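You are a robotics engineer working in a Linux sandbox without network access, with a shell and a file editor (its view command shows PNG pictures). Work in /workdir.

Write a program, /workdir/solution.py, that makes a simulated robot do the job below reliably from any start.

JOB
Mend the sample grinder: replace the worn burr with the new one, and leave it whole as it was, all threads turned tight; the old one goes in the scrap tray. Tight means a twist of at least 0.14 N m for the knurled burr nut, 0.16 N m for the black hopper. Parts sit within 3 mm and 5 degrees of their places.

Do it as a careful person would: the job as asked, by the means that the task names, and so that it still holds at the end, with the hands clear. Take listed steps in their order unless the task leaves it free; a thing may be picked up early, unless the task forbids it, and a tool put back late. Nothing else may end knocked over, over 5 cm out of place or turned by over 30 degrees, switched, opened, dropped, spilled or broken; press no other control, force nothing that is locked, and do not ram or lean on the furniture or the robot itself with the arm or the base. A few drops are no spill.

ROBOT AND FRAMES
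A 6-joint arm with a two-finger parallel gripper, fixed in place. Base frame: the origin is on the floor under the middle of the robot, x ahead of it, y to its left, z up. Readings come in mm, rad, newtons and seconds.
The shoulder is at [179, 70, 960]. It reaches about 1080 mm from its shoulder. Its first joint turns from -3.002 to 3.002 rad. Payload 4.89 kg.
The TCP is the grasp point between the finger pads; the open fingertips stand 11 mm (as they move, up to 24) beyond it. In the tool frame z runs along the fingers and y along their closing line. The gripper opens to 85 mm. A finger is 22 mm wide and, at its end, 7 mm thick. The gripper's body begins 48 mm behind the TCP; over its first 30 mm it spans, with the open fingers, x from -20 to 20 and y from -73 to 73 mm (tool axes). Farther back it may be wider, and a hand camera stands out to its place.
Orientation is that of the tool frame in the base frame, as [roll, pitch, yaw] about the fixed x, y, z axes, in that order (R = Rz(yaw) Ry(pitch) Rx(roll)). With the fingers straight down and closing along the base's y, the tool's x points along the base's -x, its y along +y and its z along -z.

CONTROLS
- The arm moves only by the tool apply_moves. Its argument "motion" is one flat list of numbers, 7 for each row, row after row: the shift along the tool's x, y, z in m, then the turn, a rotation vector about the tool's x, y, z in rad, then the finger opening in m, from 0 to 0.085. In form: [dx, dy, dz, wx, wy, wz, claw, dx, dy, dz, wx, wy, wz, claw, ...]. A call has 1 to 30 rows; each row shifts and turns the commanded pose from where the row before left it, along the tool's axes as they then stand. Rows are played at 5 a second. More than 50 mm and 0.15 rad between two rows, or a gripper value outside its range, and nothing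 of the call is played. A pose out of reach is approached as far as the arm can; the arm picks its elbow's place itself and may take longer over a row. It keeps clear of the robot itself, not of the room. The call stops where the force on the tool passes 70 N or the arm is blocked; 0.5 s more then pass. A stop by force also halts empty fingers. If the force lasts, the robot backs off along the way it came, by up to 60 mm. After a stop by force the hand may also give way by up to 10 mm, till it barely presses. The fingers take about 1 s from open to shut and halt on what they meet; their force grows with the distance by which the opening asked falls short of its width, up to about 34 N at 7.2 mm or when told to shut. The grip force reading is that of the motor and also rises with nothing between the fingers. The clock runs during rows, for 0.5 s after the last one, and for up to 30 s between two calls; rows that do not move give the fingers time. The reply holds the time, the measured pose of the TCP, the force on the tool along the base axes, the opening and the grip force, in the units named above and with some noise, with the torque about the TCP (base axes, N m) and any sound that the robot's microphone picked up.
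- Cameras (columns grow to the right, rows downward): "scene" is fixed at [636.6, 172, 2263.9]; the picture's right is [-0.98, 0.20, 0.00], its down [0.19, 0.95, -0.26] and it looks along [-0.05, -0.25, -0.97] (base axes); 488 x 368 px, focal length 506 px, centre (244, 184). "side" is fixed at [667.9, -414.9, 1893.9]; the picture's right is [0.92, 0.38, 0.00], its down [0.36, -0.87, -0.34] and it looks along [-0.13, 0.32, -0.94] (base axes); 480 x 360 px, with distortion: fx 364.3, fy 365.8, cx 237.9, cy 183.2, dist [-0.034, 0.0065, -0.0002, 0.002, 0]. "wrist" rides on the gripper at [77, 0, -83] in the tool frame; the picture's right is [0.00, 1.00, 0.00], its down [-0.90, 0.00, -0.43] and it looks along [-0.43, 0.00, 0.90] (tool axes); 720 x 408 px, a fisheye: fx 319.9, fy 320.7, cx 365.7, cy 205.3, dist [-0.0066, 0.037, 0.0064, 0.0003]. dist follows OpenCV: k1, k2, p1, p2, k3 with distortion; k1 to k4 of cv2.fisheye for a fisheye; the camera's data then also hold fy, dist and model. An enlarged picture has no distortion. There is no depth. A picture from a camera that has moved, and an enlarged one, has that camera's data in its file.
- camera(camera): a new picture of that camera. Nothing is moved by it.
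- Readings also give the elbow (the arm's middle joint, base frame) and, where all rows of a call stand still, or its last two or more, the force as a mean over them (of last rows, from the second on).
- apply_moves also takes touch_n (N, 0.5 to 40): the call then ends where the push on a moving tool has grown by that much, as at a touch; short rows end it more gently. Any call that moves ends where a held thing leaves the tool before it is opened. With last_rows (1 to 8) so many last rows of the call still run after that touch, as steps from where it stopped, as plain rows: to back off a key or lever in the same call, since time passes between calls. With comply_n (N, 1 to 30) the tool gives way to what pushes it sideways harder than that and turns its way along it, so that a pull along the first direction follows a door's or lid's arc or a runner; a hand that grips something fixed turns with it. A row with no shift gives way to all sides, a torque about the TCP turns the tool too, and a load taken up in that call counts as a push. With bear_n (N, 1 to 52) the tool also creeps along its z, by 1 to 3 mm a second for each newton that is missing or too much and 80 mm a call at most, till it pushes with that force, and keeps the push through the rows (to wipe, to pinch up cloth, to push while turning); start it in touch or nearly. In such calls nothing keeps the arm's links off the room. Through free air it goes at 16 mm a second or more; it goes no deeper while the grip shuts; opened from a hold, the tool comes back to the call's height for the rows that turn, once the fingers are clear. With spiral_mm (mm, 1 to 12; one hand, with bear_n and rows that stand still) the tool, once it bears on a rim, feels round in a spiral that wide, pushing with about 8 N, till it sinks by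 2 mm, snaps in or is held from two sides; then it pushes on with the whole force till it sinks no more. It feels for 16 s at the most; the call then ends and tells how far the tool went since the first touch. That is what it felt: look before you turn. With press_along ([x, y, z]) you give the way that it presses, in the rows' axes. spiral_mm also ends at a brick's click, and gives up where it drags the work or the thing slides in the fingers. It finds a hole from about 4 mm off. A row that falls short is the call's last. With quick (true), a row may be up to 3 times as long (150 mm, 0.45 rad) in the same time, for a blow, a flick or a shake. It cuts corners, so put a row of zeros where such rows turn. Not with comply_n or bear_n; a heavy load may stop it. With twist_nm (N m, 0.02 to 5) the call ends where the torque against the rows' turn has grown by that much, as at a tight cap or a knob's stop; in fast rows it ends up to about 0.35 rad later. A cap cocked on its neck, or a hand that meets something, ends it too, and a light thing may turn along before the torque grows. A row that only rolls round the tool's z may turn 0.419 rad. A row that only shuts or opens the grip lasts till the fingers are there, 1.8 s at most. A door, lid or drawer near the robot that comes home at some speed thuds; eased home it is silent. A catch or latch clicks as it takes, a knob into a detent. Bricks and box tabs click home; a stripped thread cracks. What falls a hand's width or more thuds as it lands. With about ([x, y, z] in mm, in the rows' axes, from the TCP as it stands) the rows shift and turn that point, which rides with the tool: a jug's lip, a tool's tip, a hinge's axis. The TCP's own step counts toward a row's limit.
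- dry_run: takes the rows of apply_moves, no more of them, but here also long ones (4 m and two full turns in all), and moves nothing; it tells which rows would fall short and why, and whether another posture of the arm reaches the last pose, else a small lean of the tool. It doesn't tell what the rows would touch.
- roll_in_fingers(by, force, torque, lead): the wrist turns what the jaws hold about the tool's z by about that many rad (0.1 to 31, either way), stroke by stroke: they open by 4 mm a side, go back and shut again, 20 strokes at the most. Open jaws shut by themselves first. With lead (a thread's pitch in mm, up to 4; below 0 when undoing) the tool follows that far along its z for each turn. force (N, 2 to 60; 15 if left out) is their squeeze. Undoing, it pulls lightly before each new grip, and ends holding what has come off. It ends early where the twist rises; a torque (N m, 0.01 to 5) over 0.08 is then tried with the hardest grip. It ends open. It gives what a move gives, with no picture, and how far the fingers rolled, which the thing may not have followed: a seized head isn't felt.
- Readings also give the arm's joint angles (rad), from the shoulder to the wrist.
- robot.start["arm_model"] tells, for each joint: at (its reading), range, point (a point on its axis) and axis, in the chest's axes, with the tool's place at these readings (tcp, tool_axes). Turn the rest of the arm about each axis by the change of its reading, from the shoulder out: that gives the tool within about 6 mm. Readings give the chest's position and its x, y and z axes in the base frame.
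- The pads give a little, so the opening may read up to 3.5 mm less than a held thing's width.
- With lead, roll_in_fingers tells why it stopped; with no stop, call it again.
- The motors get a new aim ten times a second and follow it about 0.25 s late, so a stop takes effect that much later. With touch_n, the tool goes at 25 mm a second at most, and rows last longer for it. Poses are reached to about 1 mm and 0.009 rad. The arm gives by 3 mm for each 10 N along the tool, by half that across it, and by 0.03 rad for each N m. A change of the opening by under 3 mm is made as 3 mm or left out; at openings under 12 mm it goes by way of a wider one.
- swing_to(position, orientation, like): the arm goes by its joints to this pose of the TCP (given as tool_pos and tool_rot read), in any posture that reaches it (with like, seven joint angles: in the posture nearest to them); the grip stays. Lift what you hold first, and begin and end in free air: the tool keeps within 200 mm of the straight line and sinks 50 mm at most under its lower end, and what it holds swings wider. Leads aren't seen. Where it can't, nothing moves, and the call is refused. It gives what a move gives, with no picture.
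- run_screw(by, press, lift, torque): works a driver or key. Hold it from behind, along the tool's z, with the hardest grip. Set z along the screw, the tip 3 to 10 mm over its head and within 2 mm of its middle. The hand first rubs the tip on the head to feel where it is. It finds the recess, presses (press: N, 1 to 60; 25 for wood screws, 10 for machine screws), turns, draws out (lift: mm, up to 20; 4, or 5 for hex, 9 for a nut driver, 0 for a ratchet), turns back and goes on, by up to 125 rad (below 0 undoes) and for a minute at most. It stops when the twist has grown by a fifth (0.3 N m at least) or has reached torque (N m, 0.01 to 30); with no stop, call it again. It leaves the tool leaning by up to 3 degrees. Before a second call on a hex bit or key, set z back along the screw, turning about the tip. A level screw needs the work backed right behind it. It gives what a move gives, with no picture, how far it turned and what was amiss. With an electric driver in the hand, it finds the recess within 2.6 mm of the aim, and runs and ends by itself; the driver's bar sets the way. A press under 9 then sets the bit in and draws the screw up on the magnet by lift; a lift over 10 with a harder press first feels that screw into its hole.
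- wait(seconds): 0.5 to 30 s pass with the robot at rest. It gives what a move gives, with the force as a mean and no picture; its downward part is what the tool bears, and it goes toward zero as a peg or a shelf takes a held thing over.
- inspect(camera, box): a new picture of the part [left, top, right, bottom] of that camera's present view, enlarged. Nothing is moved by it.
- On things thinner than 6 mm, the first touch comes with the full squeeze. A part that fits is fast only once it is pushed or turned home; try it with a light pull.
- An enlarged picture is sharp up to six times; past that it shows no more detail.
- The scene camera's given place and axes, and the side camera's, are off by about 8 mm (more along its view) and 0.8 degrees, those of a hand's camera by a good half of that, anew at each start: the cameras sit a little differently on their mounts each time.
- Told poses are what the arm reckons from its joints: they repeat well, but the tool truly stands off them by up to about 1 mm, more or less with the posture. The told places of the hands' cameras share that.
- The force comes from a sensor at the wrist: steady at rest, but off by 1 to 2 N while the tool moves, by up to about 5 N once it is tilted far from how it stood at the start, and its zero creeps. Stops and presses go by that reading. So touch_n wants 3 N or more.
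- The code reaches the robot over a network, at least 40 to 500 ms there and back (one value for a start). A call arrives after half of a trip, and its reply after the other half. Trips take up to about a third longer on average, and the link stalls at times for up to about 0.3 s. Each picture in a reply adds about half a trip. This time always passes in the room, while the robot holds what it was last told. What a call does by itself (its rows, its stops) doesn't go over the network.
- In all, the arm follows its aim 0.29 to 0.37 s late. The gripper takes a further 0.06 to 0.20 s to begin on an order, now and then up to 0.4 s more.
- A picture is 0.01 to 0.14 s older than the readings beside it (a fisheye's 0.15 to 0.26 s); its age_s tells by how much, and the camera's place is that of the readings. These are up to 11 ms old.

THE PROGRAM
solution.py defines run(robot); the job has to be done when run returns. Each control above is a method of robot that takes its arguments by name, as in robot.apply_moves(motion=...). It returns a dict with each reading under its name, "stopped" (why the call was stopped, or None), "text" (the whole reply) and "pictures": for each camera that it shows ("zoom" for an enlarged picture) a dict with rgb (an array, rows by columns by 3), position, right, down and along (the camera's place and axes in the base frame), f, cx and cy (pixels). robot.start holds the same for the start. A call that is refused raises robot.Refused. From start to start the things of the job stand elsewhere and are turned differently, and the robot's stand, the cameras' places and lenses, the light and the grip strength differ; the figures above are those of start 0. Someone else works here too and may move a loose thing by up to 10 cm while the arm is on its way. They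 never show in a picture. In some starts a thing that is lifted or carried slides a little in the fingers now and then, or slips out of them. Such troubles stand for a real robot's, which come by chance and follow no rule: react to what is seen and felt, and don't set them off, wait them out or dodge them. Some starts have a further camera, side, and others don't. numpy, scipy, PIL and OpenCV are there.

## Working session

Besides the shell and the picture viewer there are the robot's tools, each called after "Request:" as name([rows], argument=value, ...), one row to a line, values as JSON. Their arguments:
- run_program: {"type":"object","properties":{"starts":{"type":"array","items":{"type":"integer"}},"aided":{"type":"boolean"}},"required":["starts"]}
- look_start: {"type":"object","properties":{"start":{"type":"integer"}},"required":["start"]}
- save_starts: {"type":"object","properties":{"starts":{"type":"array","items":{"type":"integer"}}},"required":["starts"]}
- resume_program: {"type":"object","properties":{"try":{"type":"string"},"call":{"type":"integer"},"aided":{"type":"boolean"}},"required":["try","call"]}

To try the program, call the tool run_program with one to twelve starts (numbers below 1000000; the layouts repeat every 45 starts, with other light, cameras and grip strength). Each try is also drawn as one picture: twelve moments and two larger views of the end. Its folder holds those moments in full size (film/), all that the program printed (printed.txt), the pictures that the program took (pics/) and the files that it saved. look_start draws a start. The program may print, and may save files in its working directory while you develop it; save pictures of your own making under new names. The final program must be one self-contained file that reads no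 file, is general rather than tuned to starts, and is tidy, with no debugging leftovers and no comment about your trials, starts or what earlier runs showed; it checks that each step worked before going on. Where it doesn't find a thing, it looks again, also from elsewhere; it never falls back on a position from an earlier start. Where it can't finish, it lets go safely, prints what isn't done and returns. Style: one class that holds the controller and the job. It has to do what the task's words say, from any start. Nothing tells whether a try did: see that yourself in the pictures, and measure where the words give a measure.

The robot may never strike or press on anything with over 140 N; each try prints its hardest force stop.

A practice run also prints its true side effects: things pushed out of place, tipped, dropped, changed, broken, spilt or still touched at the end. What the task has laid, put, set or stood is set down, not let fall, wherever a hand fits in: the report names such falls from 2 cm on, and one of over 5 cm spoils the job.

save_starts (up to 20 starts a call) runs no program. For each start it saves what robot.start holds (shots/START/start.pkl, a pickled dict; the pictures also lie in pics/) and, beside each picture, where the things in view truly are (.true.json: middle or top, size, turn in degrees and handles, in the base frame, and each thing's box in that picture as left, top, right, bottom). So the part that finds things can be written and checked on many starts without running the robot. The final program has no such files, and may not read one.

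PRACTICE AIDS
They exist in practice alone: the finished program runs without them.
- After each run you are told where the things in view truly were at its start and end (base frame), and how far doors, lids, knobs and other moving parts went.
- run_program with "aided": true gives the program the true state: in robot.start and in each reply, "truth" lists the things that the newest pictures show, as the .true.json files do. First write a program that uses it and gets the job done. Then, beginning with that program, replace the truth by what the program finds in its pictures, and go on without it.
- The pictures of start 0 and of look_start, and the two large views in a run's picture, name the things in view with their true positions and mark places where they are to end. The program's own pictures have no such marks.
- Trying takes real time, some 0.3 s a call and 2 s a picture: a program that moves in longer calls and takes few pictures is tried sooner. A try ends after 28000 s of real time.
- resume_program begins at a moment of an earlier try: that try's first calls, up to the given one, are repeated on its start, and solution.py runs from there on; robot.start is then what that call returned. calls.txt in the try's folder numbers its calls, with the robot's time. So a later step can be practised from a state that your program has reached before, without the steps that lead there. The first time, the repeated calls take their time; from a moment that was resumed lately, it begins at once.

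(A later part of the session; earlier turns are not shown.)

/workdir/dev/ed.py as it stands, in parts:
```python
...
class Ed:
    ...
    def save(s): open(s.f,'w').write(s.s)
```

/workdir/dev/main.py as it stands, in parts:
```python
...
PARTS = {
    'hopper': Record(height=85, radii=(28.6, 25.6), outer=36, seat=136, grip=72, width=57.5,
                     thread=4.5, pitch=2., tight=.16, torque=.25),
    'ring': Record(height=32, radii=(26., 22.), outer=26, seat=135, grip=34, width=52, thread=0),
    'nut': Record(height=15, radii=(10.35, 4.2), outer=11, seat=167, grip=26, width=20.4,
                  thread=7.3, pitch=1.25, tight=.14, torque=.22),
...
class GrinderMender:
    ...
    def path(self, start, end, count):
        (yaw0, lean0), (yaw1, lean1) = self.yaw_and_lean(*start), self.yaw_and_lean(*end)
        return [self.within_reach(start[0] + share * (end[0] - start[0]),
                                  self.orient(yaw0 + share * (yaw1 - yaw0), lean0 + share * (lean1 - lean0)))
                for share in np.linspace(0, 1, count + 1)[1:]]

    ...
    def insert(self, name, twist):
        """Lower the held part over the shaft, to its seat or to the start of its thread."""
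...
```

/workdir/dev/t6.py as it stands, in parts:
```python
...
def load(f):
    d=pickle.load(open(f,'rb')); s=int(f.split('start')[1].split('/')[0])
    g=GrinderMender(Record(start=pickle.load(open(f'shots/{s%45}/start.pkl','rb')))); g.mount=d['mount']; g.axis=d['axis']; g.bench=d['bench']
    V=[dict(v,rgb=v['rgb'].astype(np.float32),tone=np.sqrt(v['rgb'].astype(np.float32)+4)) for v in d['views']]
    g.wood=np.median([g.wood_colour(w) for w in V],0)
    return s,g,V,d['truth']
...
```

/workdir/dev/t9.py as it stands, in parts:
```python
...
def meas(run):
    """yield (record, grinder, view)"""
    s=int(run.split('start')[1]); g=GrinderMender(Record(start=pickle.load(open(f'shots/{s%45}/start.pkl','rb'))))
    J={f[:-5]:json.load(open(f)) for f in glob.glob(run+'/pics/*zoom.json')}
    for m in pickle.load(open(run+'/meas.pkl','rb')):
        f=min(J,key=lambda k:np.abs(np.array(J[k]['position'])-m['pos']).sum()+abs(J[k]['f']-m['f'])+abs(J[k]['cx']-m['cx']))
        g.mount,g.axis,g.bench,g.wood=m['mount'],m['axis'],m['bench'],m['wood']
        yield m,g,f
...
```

```bash
cd /workdir/runs && awk '/> fit nut/{c++} c>=1 && c<=3' 015_start7/log.txt | cut -c1-210 | head -170
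```

```text
 154  296.9 > fit nut
 154  296.9 > pick nut
 154  296.9 > find_loose nut
 157  300.2    m nut r=0.90 q=1.00 c=(468.8 -399.1 922.9) n=(0.0 0.0) err(-0.2 -0.1 -1.6) truetilt 0 (0.09 0.86)True
 159  302.5    m nut r=0.89 q=1.00 c=(468.8 -399.2 923.6) n=(0.0 0.0) err(-0.2 -0.2 -0.9) truetilt 0 (0.09 0.92)True
 163  309.5 > look_at_grinder (2.8)
 164  310.9    ~ {} stopped in row 4: the held thing left the tool p (468.3 -398.4 1055.6) F (-1.2 -0.2 0.0) op 11.1
 164  310.9 ! look_at_grinder InterruptedError('the nut slipped out of the fingers')
 164  310.9 ! fit InterruptedError('the nut slipped out of the fingers')
 164  310.9 > clear_hand
 166  314.1 > fit nut
 166  314.1 > pick nut
 166  314.1 > find_loose nut
 169  315.6    m nut r=0.89 q=0.99 c=(465.6 -411.3 923.7) n=(0.0 0.0) err(-0.4 -0.3 -0.8) truetilt 180 (0.09 0.86)True
 171  317.9    m nut r=0.86 q=0.99 c=(465.3 -411.5 924.1) n=(0.0 0.0) err(-0.7 -0.5 -0.4) truetilt 180 (0.09 0.90)True
 175  325.0 > look_at_grinder (2.8)
 178  333.4    m neck r=0.85 q=0.83 c=(648.6 -362.0 1055.0) n=(0.0 0.0) vs axis(-0.2 0.1 -1.5) (-0.18 -0.27)True
 178  333.4 < look_at_grinder axis (648.7 -362.1 909.9)
 178  333.4 > look_in_hand
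 179  333.4    m nut r=0.66 q=0.95 c=(621.4 -302.7 1115.5) n=(0.2 0.1) err(-0.6 0.3 -1.0) truetilt 180 (0.13 0.99)True
 179  333.4 < look_in_hand True foot (-0.1 0.2 26.9) n (-0.0 -0.0)
 179  333.4 > insert nut (2.8)
 181  337.4 < insert foot-axis (-0.2 -0.1 170.8) F (-0.5 -0.5 0.5) aimerr (-0.1 -0.1 0.4)
 181  337.4 > screw_on nut
 182  341.4    roll 5.5 p-axis (0.6 -0.3 195.8) F (-0.8 -0.6 0.7) Tz 0.02 op 20.7 gf 23.1
 187  352.9    roll 5.5 p-axis (0.2 -0.4 194.7) F (0.0 -0.5 1.6) Tz 0.0 op 20.7 gf 23.7
 193  369.4    roll 5.5 p-axis (0.2 -0.2 193.8) F (-0.9 -0.3 0.7) Tz 0.04 op 20.4 gf 23.8
 199  386.7    roll 5.5 p-axis (0.0 -0.2 193.3) F (-1.5 -1.1 5.3) Tz 0.03 op 20.4 gf 23.4
 205  404.4    roll 5.5 p-axis (0.0 -0.2 192.8) F (-0.2 -0.1 4.7) Tz 0.02 op 20.7 gf 24.3
 211  421.3    roll 5.5 p-axis (-0.6 -0.1 192.7) F (-0.3 -0.7 3.7) Tz 0.05 op 20.7 gf 25.7
 217  438.6    roll 5.5 p-axis (0.2 0.1 193.0) F (-0.2 -1.7 4.1) Tz 0.03 op 20.0 gf 28.3
 223  455.2    roll 5.5 p-axis (0.4 0.1 192.4) F (0.3 -0.8 4.9) Tz 0.05 op 20.4 gf 24.1
 229  473.9    roll 5.5 p-axis (0.1 -0.0 192.6) F (0.1 -0.9 4.2) Tz 0.04 op 20.7 gf 23.3
 235  490.2    roll 5.5 p-axis (0.4 0.3 192.8) F (-0.8 -1.3 4.7) Tz 0.05 op 20.0 gf 23.6
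 241  506.7    roll 5.5 p-axis (0.6 -0.1 192.6) F (1.0 -0.1 4.3) Tz 0.04 op 20.4 gf 24.1
 247  523.4    roll 5.5 p-axis (0.1 0.3 192.7) F (0.5 -1.0 5.0) Tz 0.04 op 20.7 gf 24.3
 251  530.9 ! screw_on InterruptedError('the nut does not come tight')
 251  530.9 ! fit InterruptedError('the nut does not come tight')
 251  530.9 > clear_hand
 253  533.5 > fit nut
 253  533.5 > look_at_grinder (-2.8)
 256  543.4    m nut r=0.85 q=0.95 c=(648.1 -361.2 1090.3) n=(0.0 0.0) err(0.1 0.8 -1.2) truetilt 180 (0.06 0.80)True
 256  543.4 < look_at_grinder axis (648.3 -361.3 909.9)
 259  549.3 > unscrew nut
 260  552.8    roll -5.5 p-axis (0.5 -0.4 194.3) F (-1.0 -0.8 -0.4) Tz 0.03 op 20.7 gf 23.6
 265  563.8    roll -5.5 p-axis (0.1 -0.1 195.2) F (-0.6 0.0 -0.5) Tz 0.0 op 20.0 gf 24.0
 270  574.9    roll -5.5 p-axis (0.4 0.2 196.1) F (-0.9 -0.4 0.0) Tz 0.01 op 20.7 gf 24.4
 275  586.1    roll -5.5 p-axis (-0.1 -0.3 197.0) F (-0.1 0.0 0.4) Tz 0.04 op 20.7 gf 23.8
 280  597.5    roll -5.5 p-axis (0.2 -0.1 198.6) F (-0.4 0.6 0.3) Tz 0.04 op 20.7 gf 25.8
 285  609.3    roll -5.5 p-axis (0.3 0.3 199.7) F (-0.6 -1.5 0.7) Tz 0.02 op 20.0 gf 28.8
 290  620.5    roll -5.5 p-axis (0.2 -0.1 200.5) F (-1.1 -0.6 1.0) Tz 0.02 op 20.7 gf 24.0
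 292  622.7 > look_at_grinder (2.8)
 294  624.5    m neck r=0.85 q=1.00 c=(648.7 -362.1 1055.1) n=(0.0 0.0) vs axis(0.4 -0.8 -1.5) (-0.18 -0.27)True
 294  624.5 < look_at_grinder axis (648.7 -362.2 909.9)
 294  624.5 > look_in_hand
 295  624.5    m nut r=0.25 q=0.61 c=(619.4 -303.5 1117.1) n=(1.1 3.2) err(-1.8 -0.9 7.6) truetilt 180 (0.04 0.38)True
 296  624.5    m nut r=0.69 q=0.91 c=(618.9 -298.8 1103.8) n=(1.7 -4.2) err(-2.3 4.8 -5.6) truetilt 180 (0.13 0.98)True
 296  624.5 < look_in_hand True foot (-4.4 0.5 38.5) n (4.5 0.3)
 296  624.5 > put_aside
 298  631.8    . bare (1.000)
 298  631.8 > set_down (468.6 -398.1 909.9) (0.0)
 299  633.8 > look_in_hand
 300  633.8    m nut r=0.73 q=1.00 c=(465.7 -395.8 962.0) n=(2.0 -4.1) err(0.4 -0.3 -1.5) truetilt 176 (0.09 0.91)True
 300  633.8 < look_in_hand True foot (0.3 -0.3 34.0) n (0.0 -0.3)
 301  638.1    ~ {'touch_n': 4.0} stopped in row 17: touch p (468.8 -398.5 943.0) F (-0.3 -0.4 1.1) op 20.7
 303  640.7 ! fit InterruptedError('the nut sat badly in the fingers')
 303  640.7 > clear_hand
```

```bash
cd /workdir/runs && awk '/> remove ring/{c++} c>=1' 015_start14/log.txt | cut -c1-230 | head -130; ls 015_start6/pics | sed -n 40,70p | tr '\n' ' '
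```

```text
  58  108.8 > remove ring
  58  108.8 > look_at_grinder (0.0)
  60  111.2    m nut r=0.93 q=1.00 c=(465.2 -275.2 1091.0) n=(0.0 0.0) err(0.2 -0.2 -0.5) truetilt 0 (0.06 0.82)True
  60  111.2 < look_at_grinder axis (465.2 -275.1 909.9)
  64  122.0    ~ {} stopped in row 8: the held thing left the tool p (465.1 -274.9 1136.0) F (0.3 0.1 -0.5) op 43.2
  64  122.0 ! remove InterruptedError('the ring slipped out of the fingers')
  64  122.0 > clear_hand
  66  124.3 > remove ring
  66  124.3 > look_at_grinder
  68  125.8    m nut r=0.93 q=1.00 c=(465.3 -275.1 1091.0) n=(0.0 0.0) err(0.3 -0.1 -0.5) truetilt 0 (0.06 0.81)True
  68  125.8 < look_at_grinder axis (465.2 -275.0 909.9)
  70  127.4    m ring r=0.97 q=0.98 c=(465.5 -274.7 1076.6) n=(0.1 -0.1) err(0.5 0.4 -0.4) truetilt 0 (0.86 -0.10)True
  70  127.4 > look_at_grinder (0.0)
  72  128.9    m nut r=0.93 q=1.00 c=(465.2 -275.1 1091.1) n=(0.0 0.0) err(0.2 -0.1 -0.4) truetilt 0 (0.06 0.82)True
  72  128.9 < look_at_grinder axis (465.2 -275.1 909.9)
  76  139.1 > put_aside
  78  144.3    . bare (0.816)
  78  144.3 > set_down (753.3 -179.2 909.9) (0.0)
  79  146.5 > look_in_hand
  80  146.5    m ring r=0.91 q=0.99 c=(752.6 -179.0 973.4) n=(0.1 -0.0) err(0.5 1.0 -0.6) truetilt 0 (0.85 -0.09)True
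  80  146.5 < look_in_hand True foot (0.4 0.7 34.3) n (0.1 0.1)
  81  150.4    ~ {'touch_n': 4.0} stopped in row 15: touch p (754.3 -180.6 944.0) F (0.3 -0.3 0.4) op 52.0
  83  153.0 > remove nut
  83  153.0 > look_at_grinder (-2.8)
  85  159.8    m nut r=0.91 q=1.00 c=(465.5 -275.3 1090.9) n=(0.0 0.0) err(0.5 -0.3 -0.6) truetilt 0 (0.07 0.86)True
  85  159.8 < look_at_grinder axis (465.5 -275.3 909.9)
  88  166.0 > unscrew nut
  89  169.6    roll -5.5 p-axis (-0.4 -0.1 194.5) F (-0.1 -0.1 0.0) Tz -0.02 op 20.4 gf 16.9
  94  180.8    roll -5.5 p-axis (-0.3 -0.4 195.5) F (-2.5 -1.1 0.1) Tz -0.06 op 20.8 gf 16.8
  99  192.2    roll -5.5 p-axis (0.1 -0.0 196.2) F (-2.3 -1.0 -0.4) Tz -0.04 op 20.8 gf 18.0
 104  203.3    roll -5.5 p-axis (-0.5 -0.2 197.1) F (-2.4 -0.6 -0.5) Tz -0.05 op 20.0 gf 16.5
 109  214.4    roll -5.5 p-axis (-0.4 -0.0 198.6) F (-0.3 0.5 0.0) Tz -0.03 op 20.0 gf 15.7
 114  225.5    roll -5.5 p-axis (-0.3 -0.1 199.3) F (-2.6 -1.2 -0.1) Tz -0.04 op 20.8 gf 16.2
 119  236.6    roll -5.5 p-axis (0.2 -0.2 200.4) F (0.3 0.6 -0.7) Tz -0.03 op 20.8 gf 17.7
 121  238.9 > put_aside
 122  241.4    ~ {} heard: thud | stopped in row 9: the held thing left the tool p (469.5 -216.7 1124.1) F (0.3 0.0 -0.2) op 11.2
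 122  241.4 ! put_aside InterruptedError('the nut slipped out of the fingers')
 122  241.4 ! remove InterruptedError('the nut slipped out of the fingers')
 122  241.4 > clear_hand
 123  242.9    ~ {} heard: thud, thud, thud p (469.5 -216.6 1124.2) F (0.1 0.1 0.0) op 31.2
 124  243.9 > remove nut
 124  243.9 > look_at_grinder
 126  245.4    m neck r=0.76 q=0.82 c=(465.5 -275.4 1055.1) n=(0.0 0.0) vs axis(-0.1 -0.1 -1.5) (-0.17 -0.22)True
 126  245.4 < look_at_grinder axis (465.4 -275.5 909.9)
 128  247.0    m nut r=0.55 q=0.72 c=(459.8 -278.5 1102.1) n=(0.0 0.0) err(-565.2 -582.5 1084.6) truetilt 90 (0.26 0.41)False
 129  247.0    m nut r=0.67 q=0.70 c=(459.7 -278.6 1102.5) n=(0.0 0.0) err(-565.3 -582.6 1085.0) truetilt 90 (0.25 0.37)False
 131  250.6    m nut r=0.51 q=0.70 c=(461.0 -270.3 1102.2) n=(0.0 0.0) err(-564.0 -574.3 1084.7) truetilt 90 (0.26 0.36)False
 132  250.6    m nut r=0.73 q=0.82 c=(463.2 -272.8 1087.7) n=(0.0 0.0) err(-561.8 -576.8 1070.2) truetilt 90 (0.25 0.36)False
 132  250.6 > pick nut
 132  250.6 > find_loose nut
 137  256.7    m nut r=0.31 q=0.42 c=(543.7 -320.9 896.2) n=(0.0 0.0) err(-481.3 -624.9 878.7) truetilt 90 (-0.17 -0.23)False
 140  263.4    m nut r=0.29 q=0.38 c=(352.7 -243.8 932.1) n=(0.0 0.0) err(-672.3 -547.8 914.6) truetilt 90 (-0.15 -0.22)False
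 141  263.4    m nut r=0.42 q=0.60 c=(447.1 -214.3 930.9) n=(0.0 0.0) err(-577.9 -518.3 913.4) truetilt 90 (-0.16 -0.24)False
 141  263.4 > wide_survey
 152  283.4    m nut r=0.57 q=1.00 c=(675.5 -100.6 950.8) n=(0.0 0.0) err(-349.5 -404.6 933.3) truetilt 90 (-0.19 -0.28)False
 155  287.4    m nut r=0.78 q=1.00 c=(677.6 -105.7 950.8) n=(0.0 0.0) err(-347.4 -409.7 933.3) truetilt 90 (-0.23 -0.38)False
 156  287.4    m nut r=0.39 q=0.53 c=(743.3 -179.2 938.3) n=(0.0 0.0) err(-281.7 -483.2 920.8) truetilt 90 (-0.03 -0.08)False
 157  293.0    ~ {} stopped in row 23: the force on the tool passed its limit at 70 N (the readings are from after the stop) p (501.1 -601.8 1218.3) F (1.4 -0.7 -0.3) op 85.2
 157  293.0 ! find_loose InterruptedError('stopped in row 23: the force on the tool passed its limit at 70 N (the readings are from after the stop); the commanded pose is now the measured one')
 157  293.0 ! pick InterruptedError('stopped in row 23: the force on the tool passed its limit at 70 N (the readings are from after the stop); the commanded pose is now the measured one')
 157  293.0 ! remove InterruptedError('stopped in row 23: the force on the tool passed its limit at 70 N (the readings are from after the stop); the commanded pose is now the measured one')
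 157  293.0 > clear_hand
 159  295.1 > remove nut
 159  295.1 > look_at_grinder
 161  298.5    m neck r=0.86 q=0.81 c=(465.4 -275.3 1055.3) n=(0.0 0.0) vs axis(-0.0 0.2 -1.2) (-0.18 -0.26)True
 161  298.5 < look_at_grinder axis (465.3 -275.3 909.9)
 163  300.1    m nut r=0.55 q=0.69 c=(461.0 -270.3 1102.9) n=(0.0 0.0) err(-564.0 -574.3 1085.4) truetilt 90 (0.25 0.35)False
 164  300.1    m nut r=0.73 q=0.67 c=(461.0 -270.2 1102.9) n=(0.0 0.0) err(-564.0 -574.2 1085.4) truetilt 90 (0.25 0.35)False
 166  303.9    m nut r=0.60 q=0.68 c=(469.1 -270.2 1101.2) n=(0.0 0.0) err(-555.9 -574.2 1083.7) truetilt 90 (0.26 0.35)False
 167  303.9    m nut r=0.73 q=0.69 c=(469.0 -270.2 1101.4) n=(0.0 0.0) err(-556.0 -574.2 1083.9) truetilt 90 (0.26 0.35)False
 167  303.9 > pick nut
 167  303.9 > find_loose nut
 170  307.6    m nut r=0.41 q=0.54 c=(477.8 -211.8 945.0) n=(0.0 0.0) err(-547.2 -515.8 927.5) truetilt 90 (-0.16 -0.23)False
 173  312.2    m nut r=0.30 q=0.42 c=(543.5 -319.8 895.4) n=(0.0 0.0) err(-481.5 -623.8 877.9) truetilt 90 (-0.17 -0.23)False
 176  318.8    m nut r=0.27 q=0.39 c=(355.0 -242.8 937.1) n=(0.0 0.0) err(-670.0 -546.8 919.6) truetilt 90 (-0.15 -0.22)False
 176  318.8 > wide_survey
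 187  338.6    m nut r=0.58 q=1.00 c=(675.5 -100.4 950.4) n=(0.0 0.0) err(-349.5 -404.4 932.9) truetilt 90 (-0.19 -0.28)False
 190  342.5    m nut r=0.78 q=1.00 c=(677.7 -105.7 950.7) n=(0.0 0.0) err(-347.3 -409.7 933.2) truetilt 90 (-0.23 -0.38)False
 191  342.5    m nut r=0.39 q=0.46 c=(743.4 -178.6 938.1) n=(0.0 0.0) err(-281.6 -482.6 920.6) truetilt 90 (-0.03 -0.08)False
 192  348.6    ~ {} stopped in row 24: the force on the tool passed its limit at 88 N (the readings are from after the stop) p (498.3 -611.6 1206.5) F (-7.5 19.5 -5.6) op 85.2
 192  348.6 ! find_loose InterruptedError('stopped in row 24: the force on the tool passed its limit at 88 N (the readings are from after the stop); the commanded pose is now the measured one')
 192  348.6 ! pick InterruptedError('stopped in row 24: the force on the tool passed its limit at 88 N (the readings are from after the stop); the commanded pose is now the measured one')
 192  348.6 ! remove InterruptedError('stopped in row 24: the force on the tool passed its limit at 88 N (the readings are from after the stop); the commanded pose is now the measured one')
 192  348.6 > clear_hand
 194  350.7 > remove nut
 194  350.7 > look_at_grinder
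 196  354.2    m neck r=0.86 q=1.00 c=(465.1 -275.1 1055.5) n=(0.0 0.0) vs axis(-0.2 0.1 -1.1) (-0.18 -0.27)True
 196  354.2 < look_at_grinder axis (465.1 -275.1 909.9)
 198  355.8    m nut r=0.54 q=0.70 c=(461.1 -269.9 1102.8) n=(0.0 0.0) err(-563.9 -573.9 1085.3) truetilt 90 (0.26 0.35)False
 199  355.8    m nut r=0.74 q=0.84 c=(463.2 -272.7 1087.5) n=(0.0 0.0) err(-561.8 -576.7 1070.0) truetilt 90 (0.26 0.35)False
 201  359.4    m nut r=0.59 q=0.72 c=(459.4 -278.2 1102.6) n=(0.0 0.0) err(-565.6 -582.2 1085.1) truetilt 90 (0.25 0.36)False
 202  359.4    m nut r=0.71 q=0.71 c=(459.5 -278.2 1102.5) n=(0.0 0.0) err(-565.5 -582.2 1085.0) truetilt 90 (0.24 0.36)False
 202  359.4 > pick nut
 202  359.4 > find_loose nut
 207  367.4    m nut r=0.30 q=0.36 c=(506.9 -156.9 918.9) n=(0.0 0.0) err(-518.1 -460.9 901.4) truetilt 90 (-0.21 -0.27)False
 208  367.4    m nut r=0.31 q=0.42 c=(544.7 -319.8 896.3) n=(0.0 0.0) err(-480.3 -623.8 878.8) truetilt 90 (-0.17 -0.23)False
 211  374.4    m nut r=0.29 q=0.36 c=(356.0 -242.8 938.5) n=(0.0 0.0) err(-669.0 -546.8 921.0) truetilt 90 (-0.15 -0.21)False
 211  374.4 > wide_survey
 222  394.1    m nut r=0.59 q=1.00 c=(675.7 -100.6 950.4) n=(0.0 0.0) err(-349.3 -404.6 932.9) truetilt 90 (-0.19 -0.28)False
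 223  394.1    m nut r=0.41 q=0.48 c=(743.2 -176.3 940.8) n=(0.0 0.0) err(-281.8 -480.3 923.3) truetilt 90 (0.01 -0.03)False
 226  398.3    m nut r=0.77 q=1.00 c=(677.6 -105.7 950.7) n=(0.0 0.0) err(-347.4 -409.7 933.2) truetilt 90 (-0.23 -0.38)False
 227  398.3    m nut r=0.40 q=0.54 c=(743.6 -179.5 937.5) n=(0.0 0.0) err(-281.4 -483.5 920.0) truetilt 90 (-0.03 -0.08)False
 228  404.1    ~ {} stopped in row 23: the force on the tool passed its limit at 96 N (the readings are from after the stop) p (500.3 -604.9 1228.8) F (-6.5 19.3 0.5) op 85.2
 228  404.1 ! find_loose InterruptedError('stopped in row 23: the force on the tool passed its limit at 96 N (the readings are from after the stop); the commanded pose is now the measured one')
 228  404.1 ! pick InterruptedError('stopped in row 23: the force on the tool passed its limit at 96 N (the readings are from after the stop); the commanded pose is now the measured one')
 228  404.1 ! remove InterruptedError('stopped in row 23: the force on the tool passed its limit at 96 N (the readings are from after the stop); the commanded pose is now the measured one')
 228  404.1 > clear_hand
 230  406.1 > remove nut
 230  406.1 > look_at_grinder
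 232  409.7    m neck r=0.87 q=0.77 c=(465.4 -275.4 1055.0) n=(0.0 0.0) vs axis(0.3 -0.3 -1.5) (-0.18 -0.26)True
 232  409.7 < look_at_grinder axis (465.4 -275.3 909.9)
 234  411.3    m nut r=0.53 q=0.69 c=(461.1 -270.2 1102.6) n=(0.0 0.0) err(-563.9 -574.2 1085.1) truetilt 90 (0.25 0.36)False
 235  411.3    m nut r=0.73 q=0.84 c=(463.3 -272.8 1087.3) n=(0.0 0.0) err(-561.7 -576.8 1069.8) truetilt 90 (0.26 0.36)False
 237  415.1    m nut r=0.63 q=0.68 c=(469.0 -270.4 1101.3) n=(0.0 0.0) err(-556.0 -574.4 1083.8) truetilt 90 (0.25 0.35)False
 238  415.1    m nut r=0.74 q=0.69 c=(469.0 -270.4 1101.3) n=(0.0 0.0) err(-556.0 -574.4 1083.8) truetilt 90 (0.26 0.36)False
 238  415.1 > pick nut
 238  415.1 > find_loose nut
 243  423.2    m nut r=0.30 q=0.42 c=(543.4 -320.4 895.5) n=(0.0 0.0) err(-481.6 -624.4 878.0) truetilt 90 (-0.17 -0.23)False
 246  429.8    m nut r=0.30 q=0.41 c=(354.1 -243.9 935.0) n=(0.0 0.0) err(-670.9 -547.9 917.5) truetilt 90 (-0.15 -0.22)False
 247  429.8    m nut r=0.41 q=0.54 c=(447.5 -213.8 930.2) n=(0.0 0.0) err(-577.5 -517.8 912.7) truetilt 90 (-0.16 -0.24)False
 247  429.8 > wide_survey
 258  449.8    m nut r=0.57 q=1.00 c=(675.5 -100.4 950.3) n=(0.0 0.0) err(-349.5 -404.4 932.8) truetilt 90 (-0.19 -0.28)False
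 259  449.8    m nut r=0.41 q=0.50 c=(744.5 -177.4 937.8) n=(0.0 0.0) err(-280.5 -481.4 920.3) truetilt 90 (0.01 -0.02)False
 262  454.0    m nut r=0.79 q=1.00 c=(677.5 -105.8 950.6) n=(0.0 0.0) err(-347.5 -409.8 933.1) truetilt 90 (-0.23 -0.38)False
 263  454.0    m nut r=0.39 q=0.55 c=(743.0 -179.4 938.9) n=(0.0 0.0) err(-282.0 -483.4 921.4) truetilt 90 (-0.03 -0.08)False
 264  459.7    ~ {} stopped in row 23: the force on the tool passed its limit at 94 N (the readings are from after the stop) p (498.9 -603.1 1216.8) F (-0.2 3.0 1.7) op 85.2
 264  459.7 ! find_loose InterruptedError('stopped in row 23: the force on the tool passed its limit at 94 N (the readings are from after the stop); the commanded pose is now the measured one')
 264  459.7 ! pick InterruptedError('stopped in row 23: the force on the tool passed its limit at 94 N (the readings are from after the stop); the commanded pose is now the measured one')
 264  459.7 ! remove InterruptedError('stopped in row 23: the force on the tool passed its limit at 94 N (the readings are from after the stop); the commanded pose is now the measured one')
 264  459.7 > clear_hand
040_wrist.png 041_zoom.json 041_zoom.png 044_zoom.json 044_zoom.png 069_wrist.json 069_wrist.png 071_zoom.json 071_zoom.png 078_zoom.json 078_zoom.png 086_wrist.json 086_wrist.png 088_zoom.json 088_zoom.png 095_zoom.json 095_zoom.png 140_wrist.json 140_wrist.png 142_zoom.json 142_zoom.png 148_zoom.json 148_zoom.png 155_wrist.json 155_wrist.png 157_zoom.json 157_zoom.png 163_wrist.json 163_wrist.png 164_zoom.json 164_zoom.png 
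```

View /workdir/runs/015_start14/film.png

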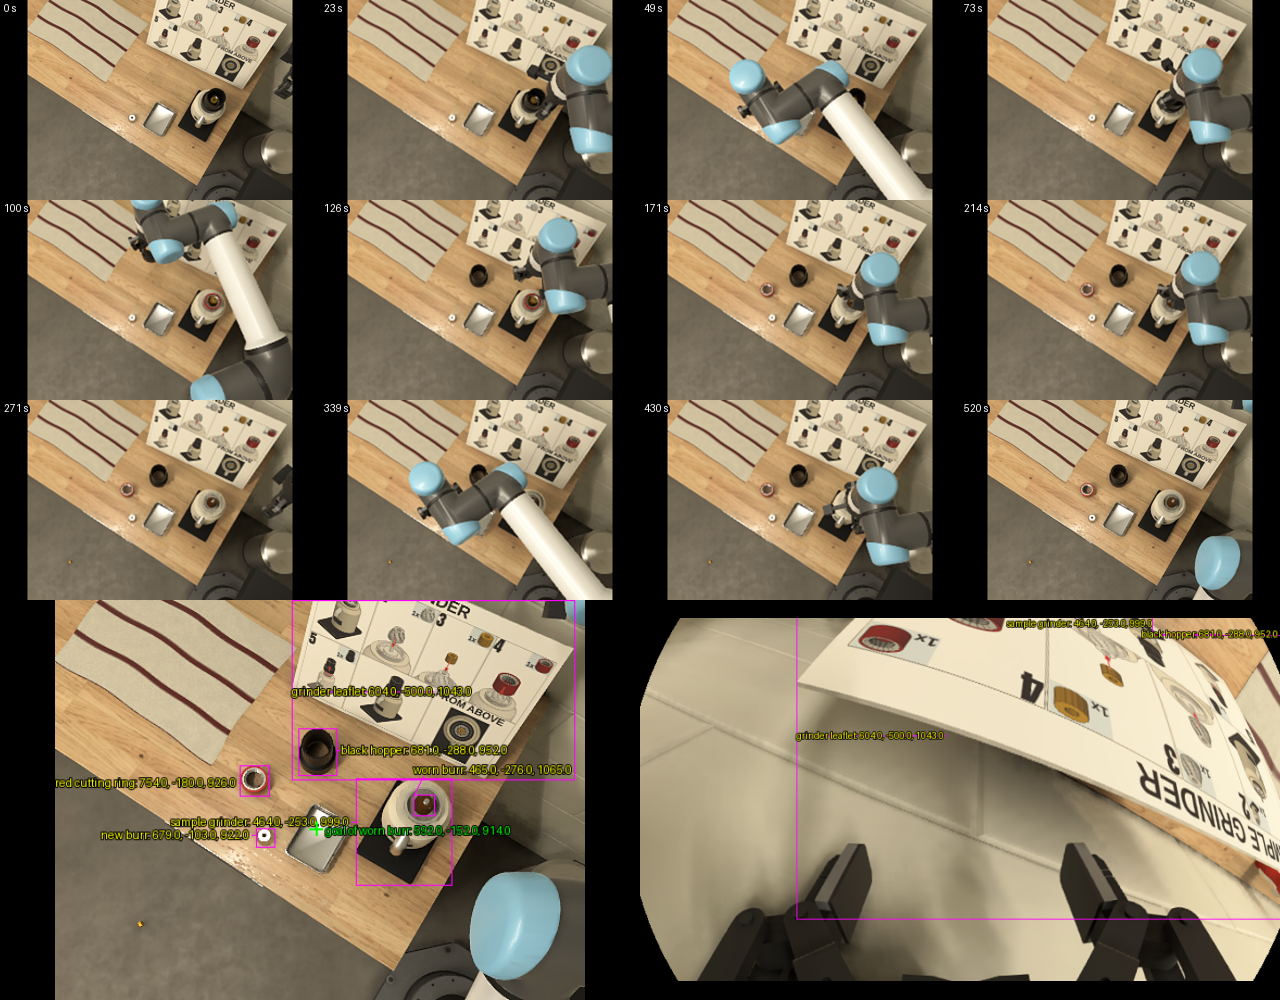

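```bash
cd /workdir/runs && cat ../mont.py; ls 015_start7/pics | grep zoom.png | tr '\n' ' '; echo; ls 015_start5/pics | grep zoom.png | tr '\n' ' '; echo; ls 014_start0/pics 014_start1/pics 014_start2/pics | grep png | tr '\n' ' '; cat 015_start7/printed.txt | head -3; ls 015_start7
```

```text
import sys
from PIL import Image, ImageDraw
def mont(files,out,cols=3,scale=1.0,label=True):
    ims=[Image.open(f).convert('RGB') for f in files]
    ims=[i.resize((int(i.width*scale),int(i.height*scale)),Image.LANCZOS) for i in ims]
    W=max(i.width for i in ims);H=max(i.height for i in ims)
    rows=(len(ims)+cols-1)//cols
    m=Image.new('RGB',(W*cols,H*rows))
    d=ImageDraw.Draw(m)
    for k,i in enumerate(ims):
        m.paste(i,((k%cols)*W,(k//cols)*H))
        if label: d.text(((k%cols)*W+3,(k//cols)*H+3),'/'.join(files[k].split('/')[-3:]),fill=(255,255,0))
    m.save(out)
if __name__=='__main__':
    mont(sys.argv[4:],sys.argv[1],int(sys.argv[2]),float(sys.argv[3]))
005_zoom.png 009_zoom.png 012_zoom.png 016_zoom.png 019_zoom.png 022_zoom.png 024_zoom.png 027_zoom.png 040_zoom.png 043_zoom.png 070_zoom.png 077_zoom.png 087_zoom.png 095_zoom.png 143_zoom.png 149_zoom.png 158_zoom.png 164_zoom.png 168_zoom.png 170_zoom.png 177_zoom.png 178_zoom.png 187_zoom.png 191_zoom.png 193_zoom.png 203_zoom.png 206_zoom.png 213_zoom.png 214_zoom.png 300_zoom.png 341_zoom.png 342_zoom.png 343_zoom.png 347_zoom.png 356_zoom.png 358_zoom.png 365_zoom.png 366_zoom.png 448_zoom.png 488_zoom.png 489_zoom.png 490_zoom.png 494_zoom.png 502_zoom.png 504_zoom.png 511_zoom.png 512_zoom.png 
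005_zoom.png 009_zoom.png 012_zoom.png 016_zoom.png 019_zoom.png 022_zoom.png 024_zoom.png 027_zoom.png 040_zoom.png 043_zoom.png 077_zoom.png 084_zoom.png 094_zoom.png 102_zoom.png 150_zoom.png 156_zoom.png 165_zoom.png 171_zoom.png 175_zoom.png 177_zoom.png 183_zoom.png 185_zoom.png 195_zoom.png 196_zoom.png 209_zoom.png 212_zoom.png 214_zoom.png 222_zoom.png 223_zoom.png 288_zoom.png 291_zoom.png 293_zoom.png 300_zoom.png 301_zoom.png 307_zoom.png 310_zoom.png 312_zoom.png 319_zoom.png 320_zoom.png 354_zoom.png 
000_scene.png 000_side.png 000_wrist.png 002_scene.png 004_wrist.png 005_zoom.png 008_wrist.png 009_zoom.png 011_wrist.png 012_zoom.png 015_wrist.png 016_zoom.png 018_wrist.png 019_zoom.png 022_zoom.png 024_zoom.png 027_zoom.png 033_wrist.png 036_wrist.png 039_wrist.png 040_zoom.png 043_zoom.png 070_scene.png 071_wrist.png 073_zoom.png 083_scene.png 084_wrist.png 086_wrist.png 087_zoom.png 089_zoom.png 099_scene.png 100_wrist.png 102_wrist.png 103_zoom.png 105_zoom.png 115_scene.png 116_wrist.png 118_zoom.png 165_scene.png 166_wrist.png 168_wrist.png 169_zoom.png 171_zoom.png 180_scene.png 181_wrist.png 183_wrist.png 184_zoom.png 186_zoom.png 195_scene.png 196_wrist.png 000_scene.png 000_side.png 000_wrist.png 002_scene.png 004_wrist.png 005_zoom.png 009_wrist.png 010_zoom.png 013_wrist.png 014_zoom.png 017_wrist.png 018_zoom.png 021_wrist.png 022_zoom.png 024_zoom.png 027_zoom.png 029_zoom.png 036_wrist.png 039_wrist.png 042_wrist.png 043_zoom.png 046_zoom.png 073_scene.png 074_wrist.png 076_zoom.png 087_scene.png 088_wrist.png 090_wrist.png 091_zoom.png 093_zoom.png 103_scene.png 104_wrist.png 106_wrist.png 107_zoom.png 109_zoom.png 119_scene.png 120_wrist.png 122_zoom.png 169_scene.png 170_wrist.png 172_wrist.png 173_zoom.png 175_zoom.png 184_scene.png 185_wrist.png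 000_scene.png 000_side.png 000_wrist.png 002_scene.png 004_wrist.png 005_zoom.png 008_wrist.png 009_zoom.png 011_wrist.png 012_zoom.png 015_wrist.png 016_zoom.png 019_wrist.png 020_zoom.png 022_zoom.png 025_zoom.png 027_zoom.png 034_wrist.png 036_wrist.png 039_wrist.png 040_zoom.png 043_zoom.png 070_scene.png 071_wrist.png 073_zoom.png 083_scene.png 084_wrist.png 086_wrist.png 087_zoom.png 089_zoom.png 099_scene.png 100_wrist.png 102_wrist.png 103_zoom.png 105_zoom.png 115_scene.png 116_wrist.png 118_zoom.png 165_scene.png 166_wrist.png 168_wrist.png 169_zoom.png 171_zoom.png 180_scene.png 181_wrist.png 183_wrist.png 184_zoom.png 186_zoom.png 195_scene.png 196_wrist.png Trying again: the nut slipped out of the fingers.
Trying again: the nut does not come tight.
Trying again: the nut sat badly in the fingers.
calls.txt
film
film.png
log.txt
meas.pkl
pics
printed.txt
solution.py
survey.pkl
```

```bash
cd /workdir && cat > mont2.py <<'E'
import sys
from PIL import Image, ImageDraw
out,cols,W=sys.argv[1],int(sys.argv[2]),int(sys.argv[3]); files=sys.argv[4:]
ims=[Image.open(f).convert('RGB') for f in files]
ims=[i.resize((W,int(i.height*W/i.width)),Image.LANCZOS) for i in ims]
H=max(i.height for i in ims); rows=(len(ims)+cols-1)//cols
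m=Image.new('RGB',(W*cols,H*rows)); d=ImageDraw.Draw(m)
for k,i in enumerate(ims):
    m.paste(i,((k%cols)*W,(k//cols)*H)); p=files[k].split('/'); d.text(((k%cols)*W+3,(k//cols)*H+3),(p[-3] if len(p)>2 else '')+' '+p[-1],fill=(255,255,0))
m.save(out)
E
R=runs; python3 mont2.py m.png 4 330 $R/015_start7/pics/{203,206,213,214}_zoom.png $R/015_start7/pics/{191,193,187,177}_zoom.png $R/015_start6/pics/{$(ls $R/015_start6/pics | grep zoom.png | tail -2 | tr '\n' ',' | sed 's/,$//')} 2>/dev/null; ls $R/015_start6/pics | grep zoom.png | tail -2; grep -n "" $R/015_start7/calls.txt | sed -n 155,182p | cut -c1-90
```

```text
227_zoom.png
229_zoom.png
155:155 300.2 s apply_moves
156:156 300.3 s camera
157:157 300.4 s inspect
158:158 302.5 s apply_moves
159:159 302.5 s inspect
160:160 303.5 s apply_moves
161:161 306.4 s apply_moves
162:162 308.2 s apply_moves
163:163 309.5 s apply_moves
164:164 310.9 s apply_moves
165:165 312.4 s apply_moves
166:166 314.1 s apply_moves
167:167 315.6 s apply_moves
168:168 315.7 s camera
169:169 315.9 s inspect
170:170 317.9 s apply_moves
171:171 318.0 s inspect
172:172 319.0 s apply_moves
173:173 321.9 s apply_moves
174:174 323.7 s apply_moves
175:175 325.0 s apply_moves
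176:176 331.7 s apply_moves
177:177 333.4 s apply_moves
178:178 333.5 s inspect
179:179 333.7 s inspect
180:180 335.5 s apply_moves
181:181 337.4 s apply_moves
182:182 341.4 s apply_moves
```

```bash
cd /workdir && R=runs; python3 mont2.py m.png 4 330 $R/015_start7/pics/{191,193,203,206}_zoom.png $R/015_start6/pics/{227,229}_zoom.png $R/015_start5/pics/{183,185}_zoom.png $R/015_start7/pics/{070,077,087,095}_zoom.png
```

```text
(no output)
```

View /workdir/m.png

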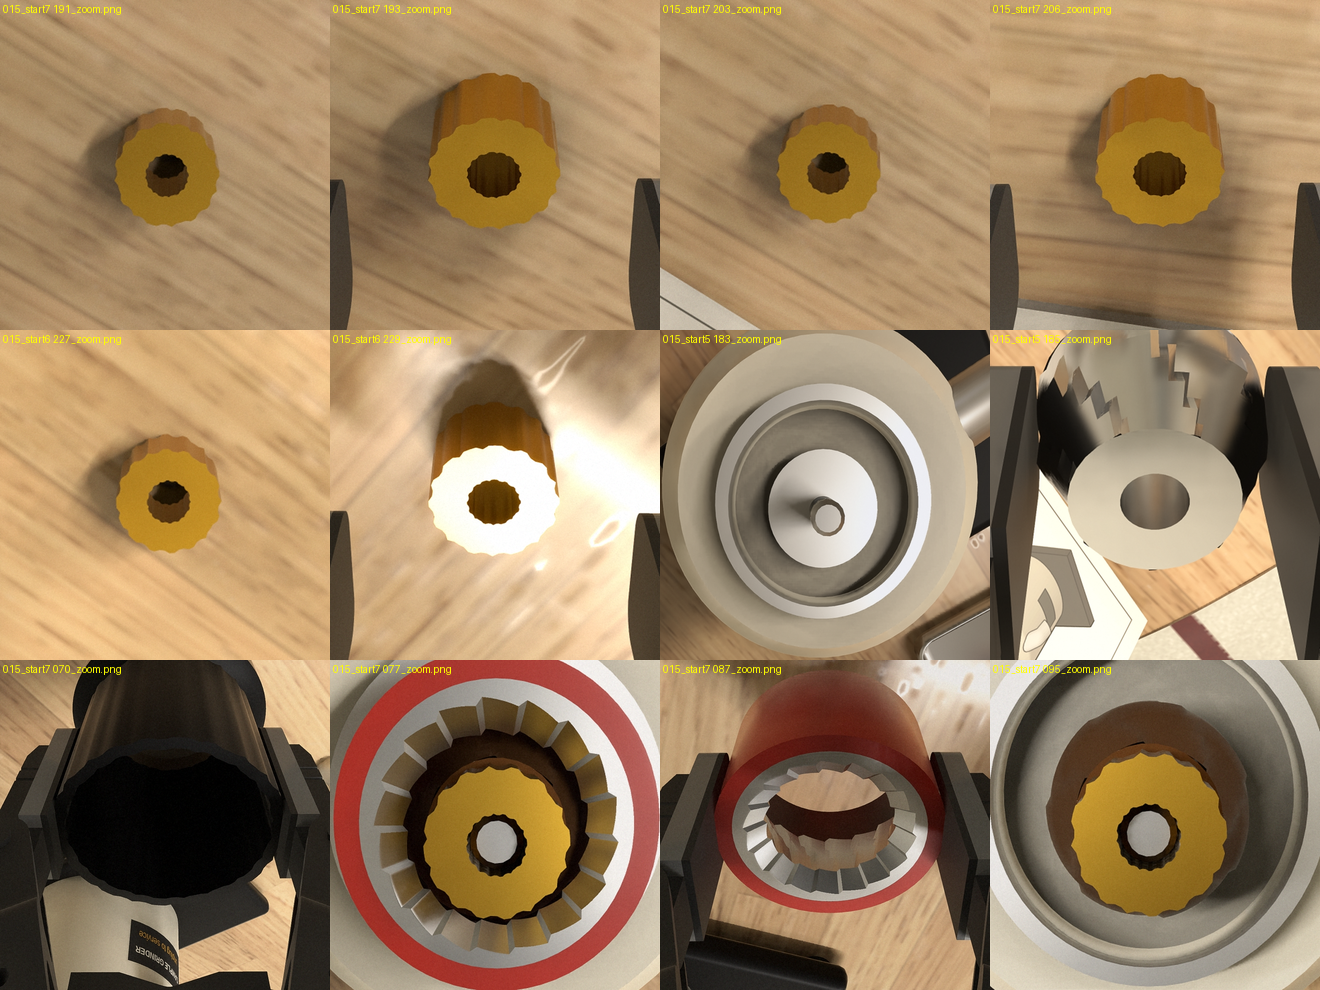

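```bash
cd /workdir && cat > dev/t10.py <<'E'
import sys,glob,pickle,numpy as np
sys.path.insert(0,'dev'); from main import PARTS
rows={}
for f in sorted(glob.glob('runs/%s_start*/meas.pkl'%sys.argv[1])):
    for m in pickle.load(open(f,'rb')):
        if m['truth'] and m['held']==m['name'] and m['r']>.45 and m['q']>.7:
            p,R=m['pose']; c=m['c']-PARTS[m['name']].height/2*m['normal']
            e=(c-m['truth']['centre'])@R
            foot=(m['c']-PARTS[m['name']].height*m['normal']-p)@R
            rows.setdefault(m['name'],[]).append((f.split('/')[1][4:],m['n'],e,foot,np.degrees((m['normal']@R)[:2]),m['truth']['tilt'],m['r']))
np.set_printoptions(precision=1,suppress=True)
for k,v in rows.items():
    print(k,'err mean',np.mean([x[2] for x in v],0),'sd',np.std([x[2] for x in v],0),'foot',np.median([x[3] for x in v],0),np.std([x[3] for x in v],0))
    if k in sys.argv[2:]:
        for x in v: print('  ',*x)
E
python3 dev/t10.py 015 'new burr' nut; grep -h "< insert" runs/015_start*/log.txt | cut -c1-100 | awk '{print}' | head -50
```

```text
hopper err mean [ 0.2 -0.2  0. ] sd [0.3 0.6 0.7] foot [-0.  -0.2 72.7] [0.7 0.3 0.7]
ring err mean [ 0.  -0.1  0.2] sd [0.3 0.6 0.6] foot [ 0.2  0.  34.4] [0.4 0.4 0.6]
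nut err mean [-0.4 -0.1  0.8] sd [1.3 0.5 1.4] foot [ 0.  -0.1 26.6] [1.2 0.3 3.5]
   start1 119 [ 0.6  0.4 -0.6] [ 0.5  0.1 25.4] [0.1 0.2] 0 0.7762076
   start1 171 [ 0.1  1.1 -0.2] [-0.4  0.3 26.2] [-0.2  0.7] 0 0.7203386
   start10 114 [ 0.3 -1.1  1.6] [-0.1 -0.5 27.2] [-0.3  0.1] 0 0.7503742
   start10 167 [-0.3  0.5  1.3] [ 1.  -0.1 26.5] [-0.4  0.3] 1 0.7116034
   start12 120 [1.4 0.2 0.3] [ 0.9 -0.1 26.1] [ 0.  -0.3] 0 0.7601541
   start12 174 [ 0.2 -0.8  0.1] [-0.8 -0.7 26. ] [ 0.1 -0.1] 0 0.70961994
   start13 113 [0.2 0.2 0.3] [ 0.   0.4 26.3] [0.2 0.2] 0 0.7636226
   start13 164 [ 0.5 -0.6  0.3] [ 0.2 -0.3 26.7] [-0.4 -0.5] 0 0.706617
   start16 119 [ 0.8 -0.4 -0.1] [ 0.5 -0.4 26.8] [-0.2 -0. ] 0 0.65635896
   start16 169 [ 0.3 -0.5  0.3] [ 0.9  0.1 26. ] [-0.2 -0.4] 0 0.71505874
   start2 114 [0.1 0.3 0.4] [-0.3 -0.3 26.3] [ 0.2 -0. ] 0 0.75148886
   start2 167 [-0.6  0.1  0.6] [-0.4  0.  26.6] [-0.2  0.1] 0 0.69332635
   start4 113 [-0.3 -0.8  0.1] [ 0.2 -0.  26. ] [-0.   0.1] 0 0.7954962
   start4 167 [ 0.4 -0.1  0.6] [ 1.1 -0.8 25.6] [-0.2  0.4] 0 0.7174059
   start5 120 [-1.1 -0.3 -1.2] [-0.6  0.3 26.2] [ 0.  -0.4] 0 0.7463583
   start5 186 [ 0.3  0.2 -1.1] [ 0.7 -0.3 25.9] [-0.1  0.9] 1 0.70962596
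   start6 113 [0.5 0.1 0.2] [ 0.7  0.1 25.8] [-0.  -0.3] 0 0.85216016
   start7 114 [-0.  -0.2  1.1] [ 0.9 -0.4 26.9] [-0.  -0.2] 0 0.78770095
   start7 179 [-0.6  0.4  1. ] [-0.1  0.2 26.9] [-0. -0.] 180 0.6599785
   start7 296 [-5.3  0.1  5.6] [-4.4  0.5 38.5] [4.5 0.3] 180 0.6871027
   start7 300 [-0.6  0.2  1.5] [ 0.3 -0.3 34. ] [ 0.  -0.3] 176 0.7329343
   start7 318 [-0.5 -0.1  0.4] [-0.3  0.5 27.3] [-0.6 -0.5] 180 0.6747347
   start7 435 [-3.7 -0.4  4.5] [-3.7 -0.1 37.2] [3.3 2. ] 180 0.6711415
   start7 439 [-0.  -0.7  0.7] [ 0.  -0.6 34. ] [0.  0.5] 176 0.7379522
   start7 457 [-0.9 -0.4  1.1] [-0.8  0.1 27.3] [-0.4  0.6] 180 0.6020869
   start8 119 [-1.  -0.   0.9] [-0.5 -0.2 27.8] [-0.2  0.7] 0 0.6252911
   start8 179 [-0.6 -0.1  1.5] [ 0.2 -0.3 27.7] [-0.4 -0.4] 0 0.7028986
worn burr err mean [ 0.6  0.  -0.6] sd [0.6 0.4 0.8] foot [ 1.2 -0.1 27.2] [0.6 0.4 0.7]
new burr err mean [ 1.4 -0.3 -1.3] sd [0.7 0.5 1. ] foot [ 2.  -0.2 26.5] [0.8 0.4 0.7]
   start1 150 [ 1.3 -0.2 -1.4] [ 1.8  0.1 26.2] [-1.3  0.1] 1 0.8202566
   start10 145 [ 2.6 -0.1 -0.5] [ 2.6  0.4 26.5] [-2.  -1.8] 2 0.8268204
   start12 151 [ 0.9  0.4 -0.9] [ 1.5  0.2 27. ] [-1.3  0.1] 0 0.82142115
   start13 144 [ 0.5 -0.  -0.3] [ 0.9  0.1 26.7] [-0.7  0.6] 0 0.80170345
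   start16 150 [ 1.  -0.5 -0.5] [ 2.2 -0.8 26.5] [-1.3 -0.3] 0 0.8304128
   start2 145 [ 1.9  0.1 -2.1] [ 2.7 -0.9 26.3] [-2.4  1.2] 0 0.8102883
   start4 144 [ 0.9 -0.3 -0.9] [ 2.7  0.5 25.8] [-1.6 -0.4] 3 0.80422866
   start5 151 [ 2.3 -1.2 -3.1] [ 2.3 -0.3 25.8] [-1.8  0.3] 0 0.6907946
   start5 162 [ 2.1 -1.5 -3.4] [ 3.  -0.6 25.7] [-7.9  0.9] 7 0.58775127
   start6 144 [ 1.1 -0.3 -0.9] [ 1.2 -0.7 27. ] [-0.8 -0.2] 0 0.78520894
   start7 145 [ 1.5  0.1 -0.6] [ 1.6 -0.3 27.1] [-1.5 -0.1] 0 0.80707383
   start8 152 [ 0.4 -0.2 -0.7] [ 0.6 -0.1 28.4] [-1.2  0.2] 0 0.76032513
 155  368.9 < insert foot-axis (-1.2 0.9 143.8) F (0.7 -1.0 0.7) aimerr (0.0 0.1 0.0)
 173  403.4 < insert foot-axis (-0.2 0.3 174.5) F (0.0 -0.4 0.2) aimerr (-0.2 0.1 -0.1)
 238  564.8 < insert foot-axis (0.2 -0.3 135.5) F (-0.3 -0.7 0.5) aimerr (0.2 -0.4 0.3)
 257  606.1 < insert foot-axis (0.3 -0.0 140.3) F (0.4 -1.0 1.0) aimerr (0.3 0.1 0.2)
 150  365.1 < insert foot-axis (-1.7 1.1 144.6) F (0.1 0.1 0.8) aimerr (-0.2 0.4 0.1)
 169  402.7 < insert foot-axis (0.3 -0.0 173.9) F (0.3 -0.2 1.0) aimerr (0.4 0.0 -0.0)
 229  562.1 < insert foot-axis (0.7 -0.1 134.7) F (0.3 0.0 1.0) aimerr (0.8 -0.0 0.1)
 248  603.5 < insert foot-axis (0.2 -0.2 139.5) F (-0.5 0.0 0.7) aimerr (0.2 -0.0 0.0)
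 157  339.0 < insert foot-axis (-0.6 0.4 144.0) F (0.8 -0.5 0.3) aimerr (0.2 0.1 -0.2)
 176  376.8 < insert foot-axis (0.0 -0.0 174.9) F (0.0 -0.4 0.1) aimerr (0.0 0.0 -0.1)
 240  520.9 < insert foot-axis (0.1 -0.9 135.1) F (0.7 -0.5 -0.6) aimerr (-0.1 -0.9 -0.1)
 258  557.3 < insert foot-axis (0.1 -0.0 140.3) F (1.0 -0.7 0.2) aimerr (0.1 0.0 0.2)
 147  318.9 < insert foot-axis (-0.8 0.5 143.7) F (0.1 0.0 0.7) aimerr (-0.2 0.2 0.2)
 166  352.8 < insert foot-axis (-0.1 -0.0 173.9) F (0.5 -0.2 0.8) aimerr (-0.1 0.0 -0.1)
 231  497.6 < insert foot-axis (0.3 -0.5 134.2) F (-0.2 0.1 0.6) aimerr (0.4 -0.5 0.1)
 249  532.5 < insert foot-axis (-0.4 0.6 139.1) F (-0.5 0.8 1.3) aimerr (-0.4 0.6 0.2)
 152  290.0 < insert foot-axis (-0.6 0.4 143.8) F (0.1 0.3 -0.5) aimerr (-0.6 0.4 -0.2)
 171  317.7 < insert foot-axis (0.2 0.2 174.5) F (0.6 -0.2 0.2) aimerr (0.2 0.3 -0.1)
 235  451.5 < insert foot-axis (0.2 -0.2 134.8) F (-0.8 -0.4 0.3) aimerr (0.1 -0.2 0.2)
 253  483.1 < insert foot-axis (0.0 0.6 140.0) F (-0.3 -0.2 -0.1) aimerr (0.2 0.3 -0.2)
 150  320.6 < insert foot-axis (-1.4 0.9 142.8) F (-0.2 0.1 0.7) aimerr (-0.2 -0.3 -0.1)
 169  353.6 < insert foot-axis (0.0 -0.1 173.8) F (0.5 -0.1 1.0) aimerr (0.0 -0.1 -0.1)
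 295  574.5 < insert foot-axis (0.1 -0.6 134.6) F (-0.7 0.0 0.5) aimerr (-0.0 -0.5 -0.1)
 313  609.8 < insert foot-axis (0.4 0.2 139.9) F (-0.5 0.0 1.1) aimerr (0.4 0.1 -0.2)
 150  301.1 < insert foot-axis (-0.7 0.2 144.0) F (-0.3 -0.6 0.3) aimerr (0.0 0.0 0.0)
 169  330.1 < insert foot-axis (0.1 -0.1 174.8) F (0.3 -1.2 0.4) aimerr (0.1 -0.1 -0.2)
 236  469.5 < insert foot-axis (0.0 -0.2 135.4) F (0.2 -0.8 -0.4) aimerr (0.2 -0.2 0.1)
 254  501.3 < insert foot-axis (-0.1 -0.3 141.3) F (0.4 -0.2 -0.4) aimerr (-0.0 -0.2 0.0)
 169  357.4 < insert foot-axis (-1.5 1.0 144.2) F (0.6 -1.0 0.7) aimerr (-0.2 0.1 0.0)
 188  389.8 < insert foot-axis (0.2 -0.3 174.6) F (0.6 -0.2 0.7) aimerr (0.3 -0.2 0.0)
 260  542.1 < insert foot-axis (-0.1 -0.3 134.4) F (0.0 -0.3 1.1) aimerr (-0.2 -0.3 -0.2)
 278  576.6 < insert foot-axis (-0.1 -0.1 140.2) F (0.5 0.2 1.0) aimerr (0.0 -0.0 0.1)
 147  312.0 < insert foot-axis (-0.2 0.4 143.6) F (0.2 -0.1 1.4) aimerr (-0.1 0.0 0.3)
 150  292.7 < insert foot-axis (-0.6 0.3 143.7) F (-1.2 -0.5 1.6) aimerr (0.0 -0.1 0.1)
 181  337.4 < insert foot-axis (-0.2 -0.1 170.8) F (-0.5 -0.5 0.5) aimerr (-0.1 -0.1 0.4)
 320  667.6 < insert foot-axis (-0.3 -0.0 171.0) F (-1.3 -0.3 0.8) aimerr (-0.4 0.0 0.7)
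 459  994.5 < insert foot-axis (0.0 -0.2 170.3) F (-0.7 0.2 0.9) aimerr (-0.1 -0.0 -0.0)
 154  317.7 < insert foot-axis (-0.0 0.3 142.6) F (-0.3 0.8 1.3) aimerr (-0.0 0.3 -0.1)
 181  358.4 < insert foot-axis (0.1 0.2 173.0) F (-0.6 1.4 1.8) aimerr (0.2 0.2 -0.0)
 249  507.2 < insert foot-axis (0.2 -0.3 133.9) F (-0.3 0.9 2.5) aimerr (0.2 -0.2 -0.1)
 268  542.6 < insert foot-axis (0.3 -0.1 139.0) F (-0.1 0.7 1.9) aimerr (-0.0 0.1 0.1)
```

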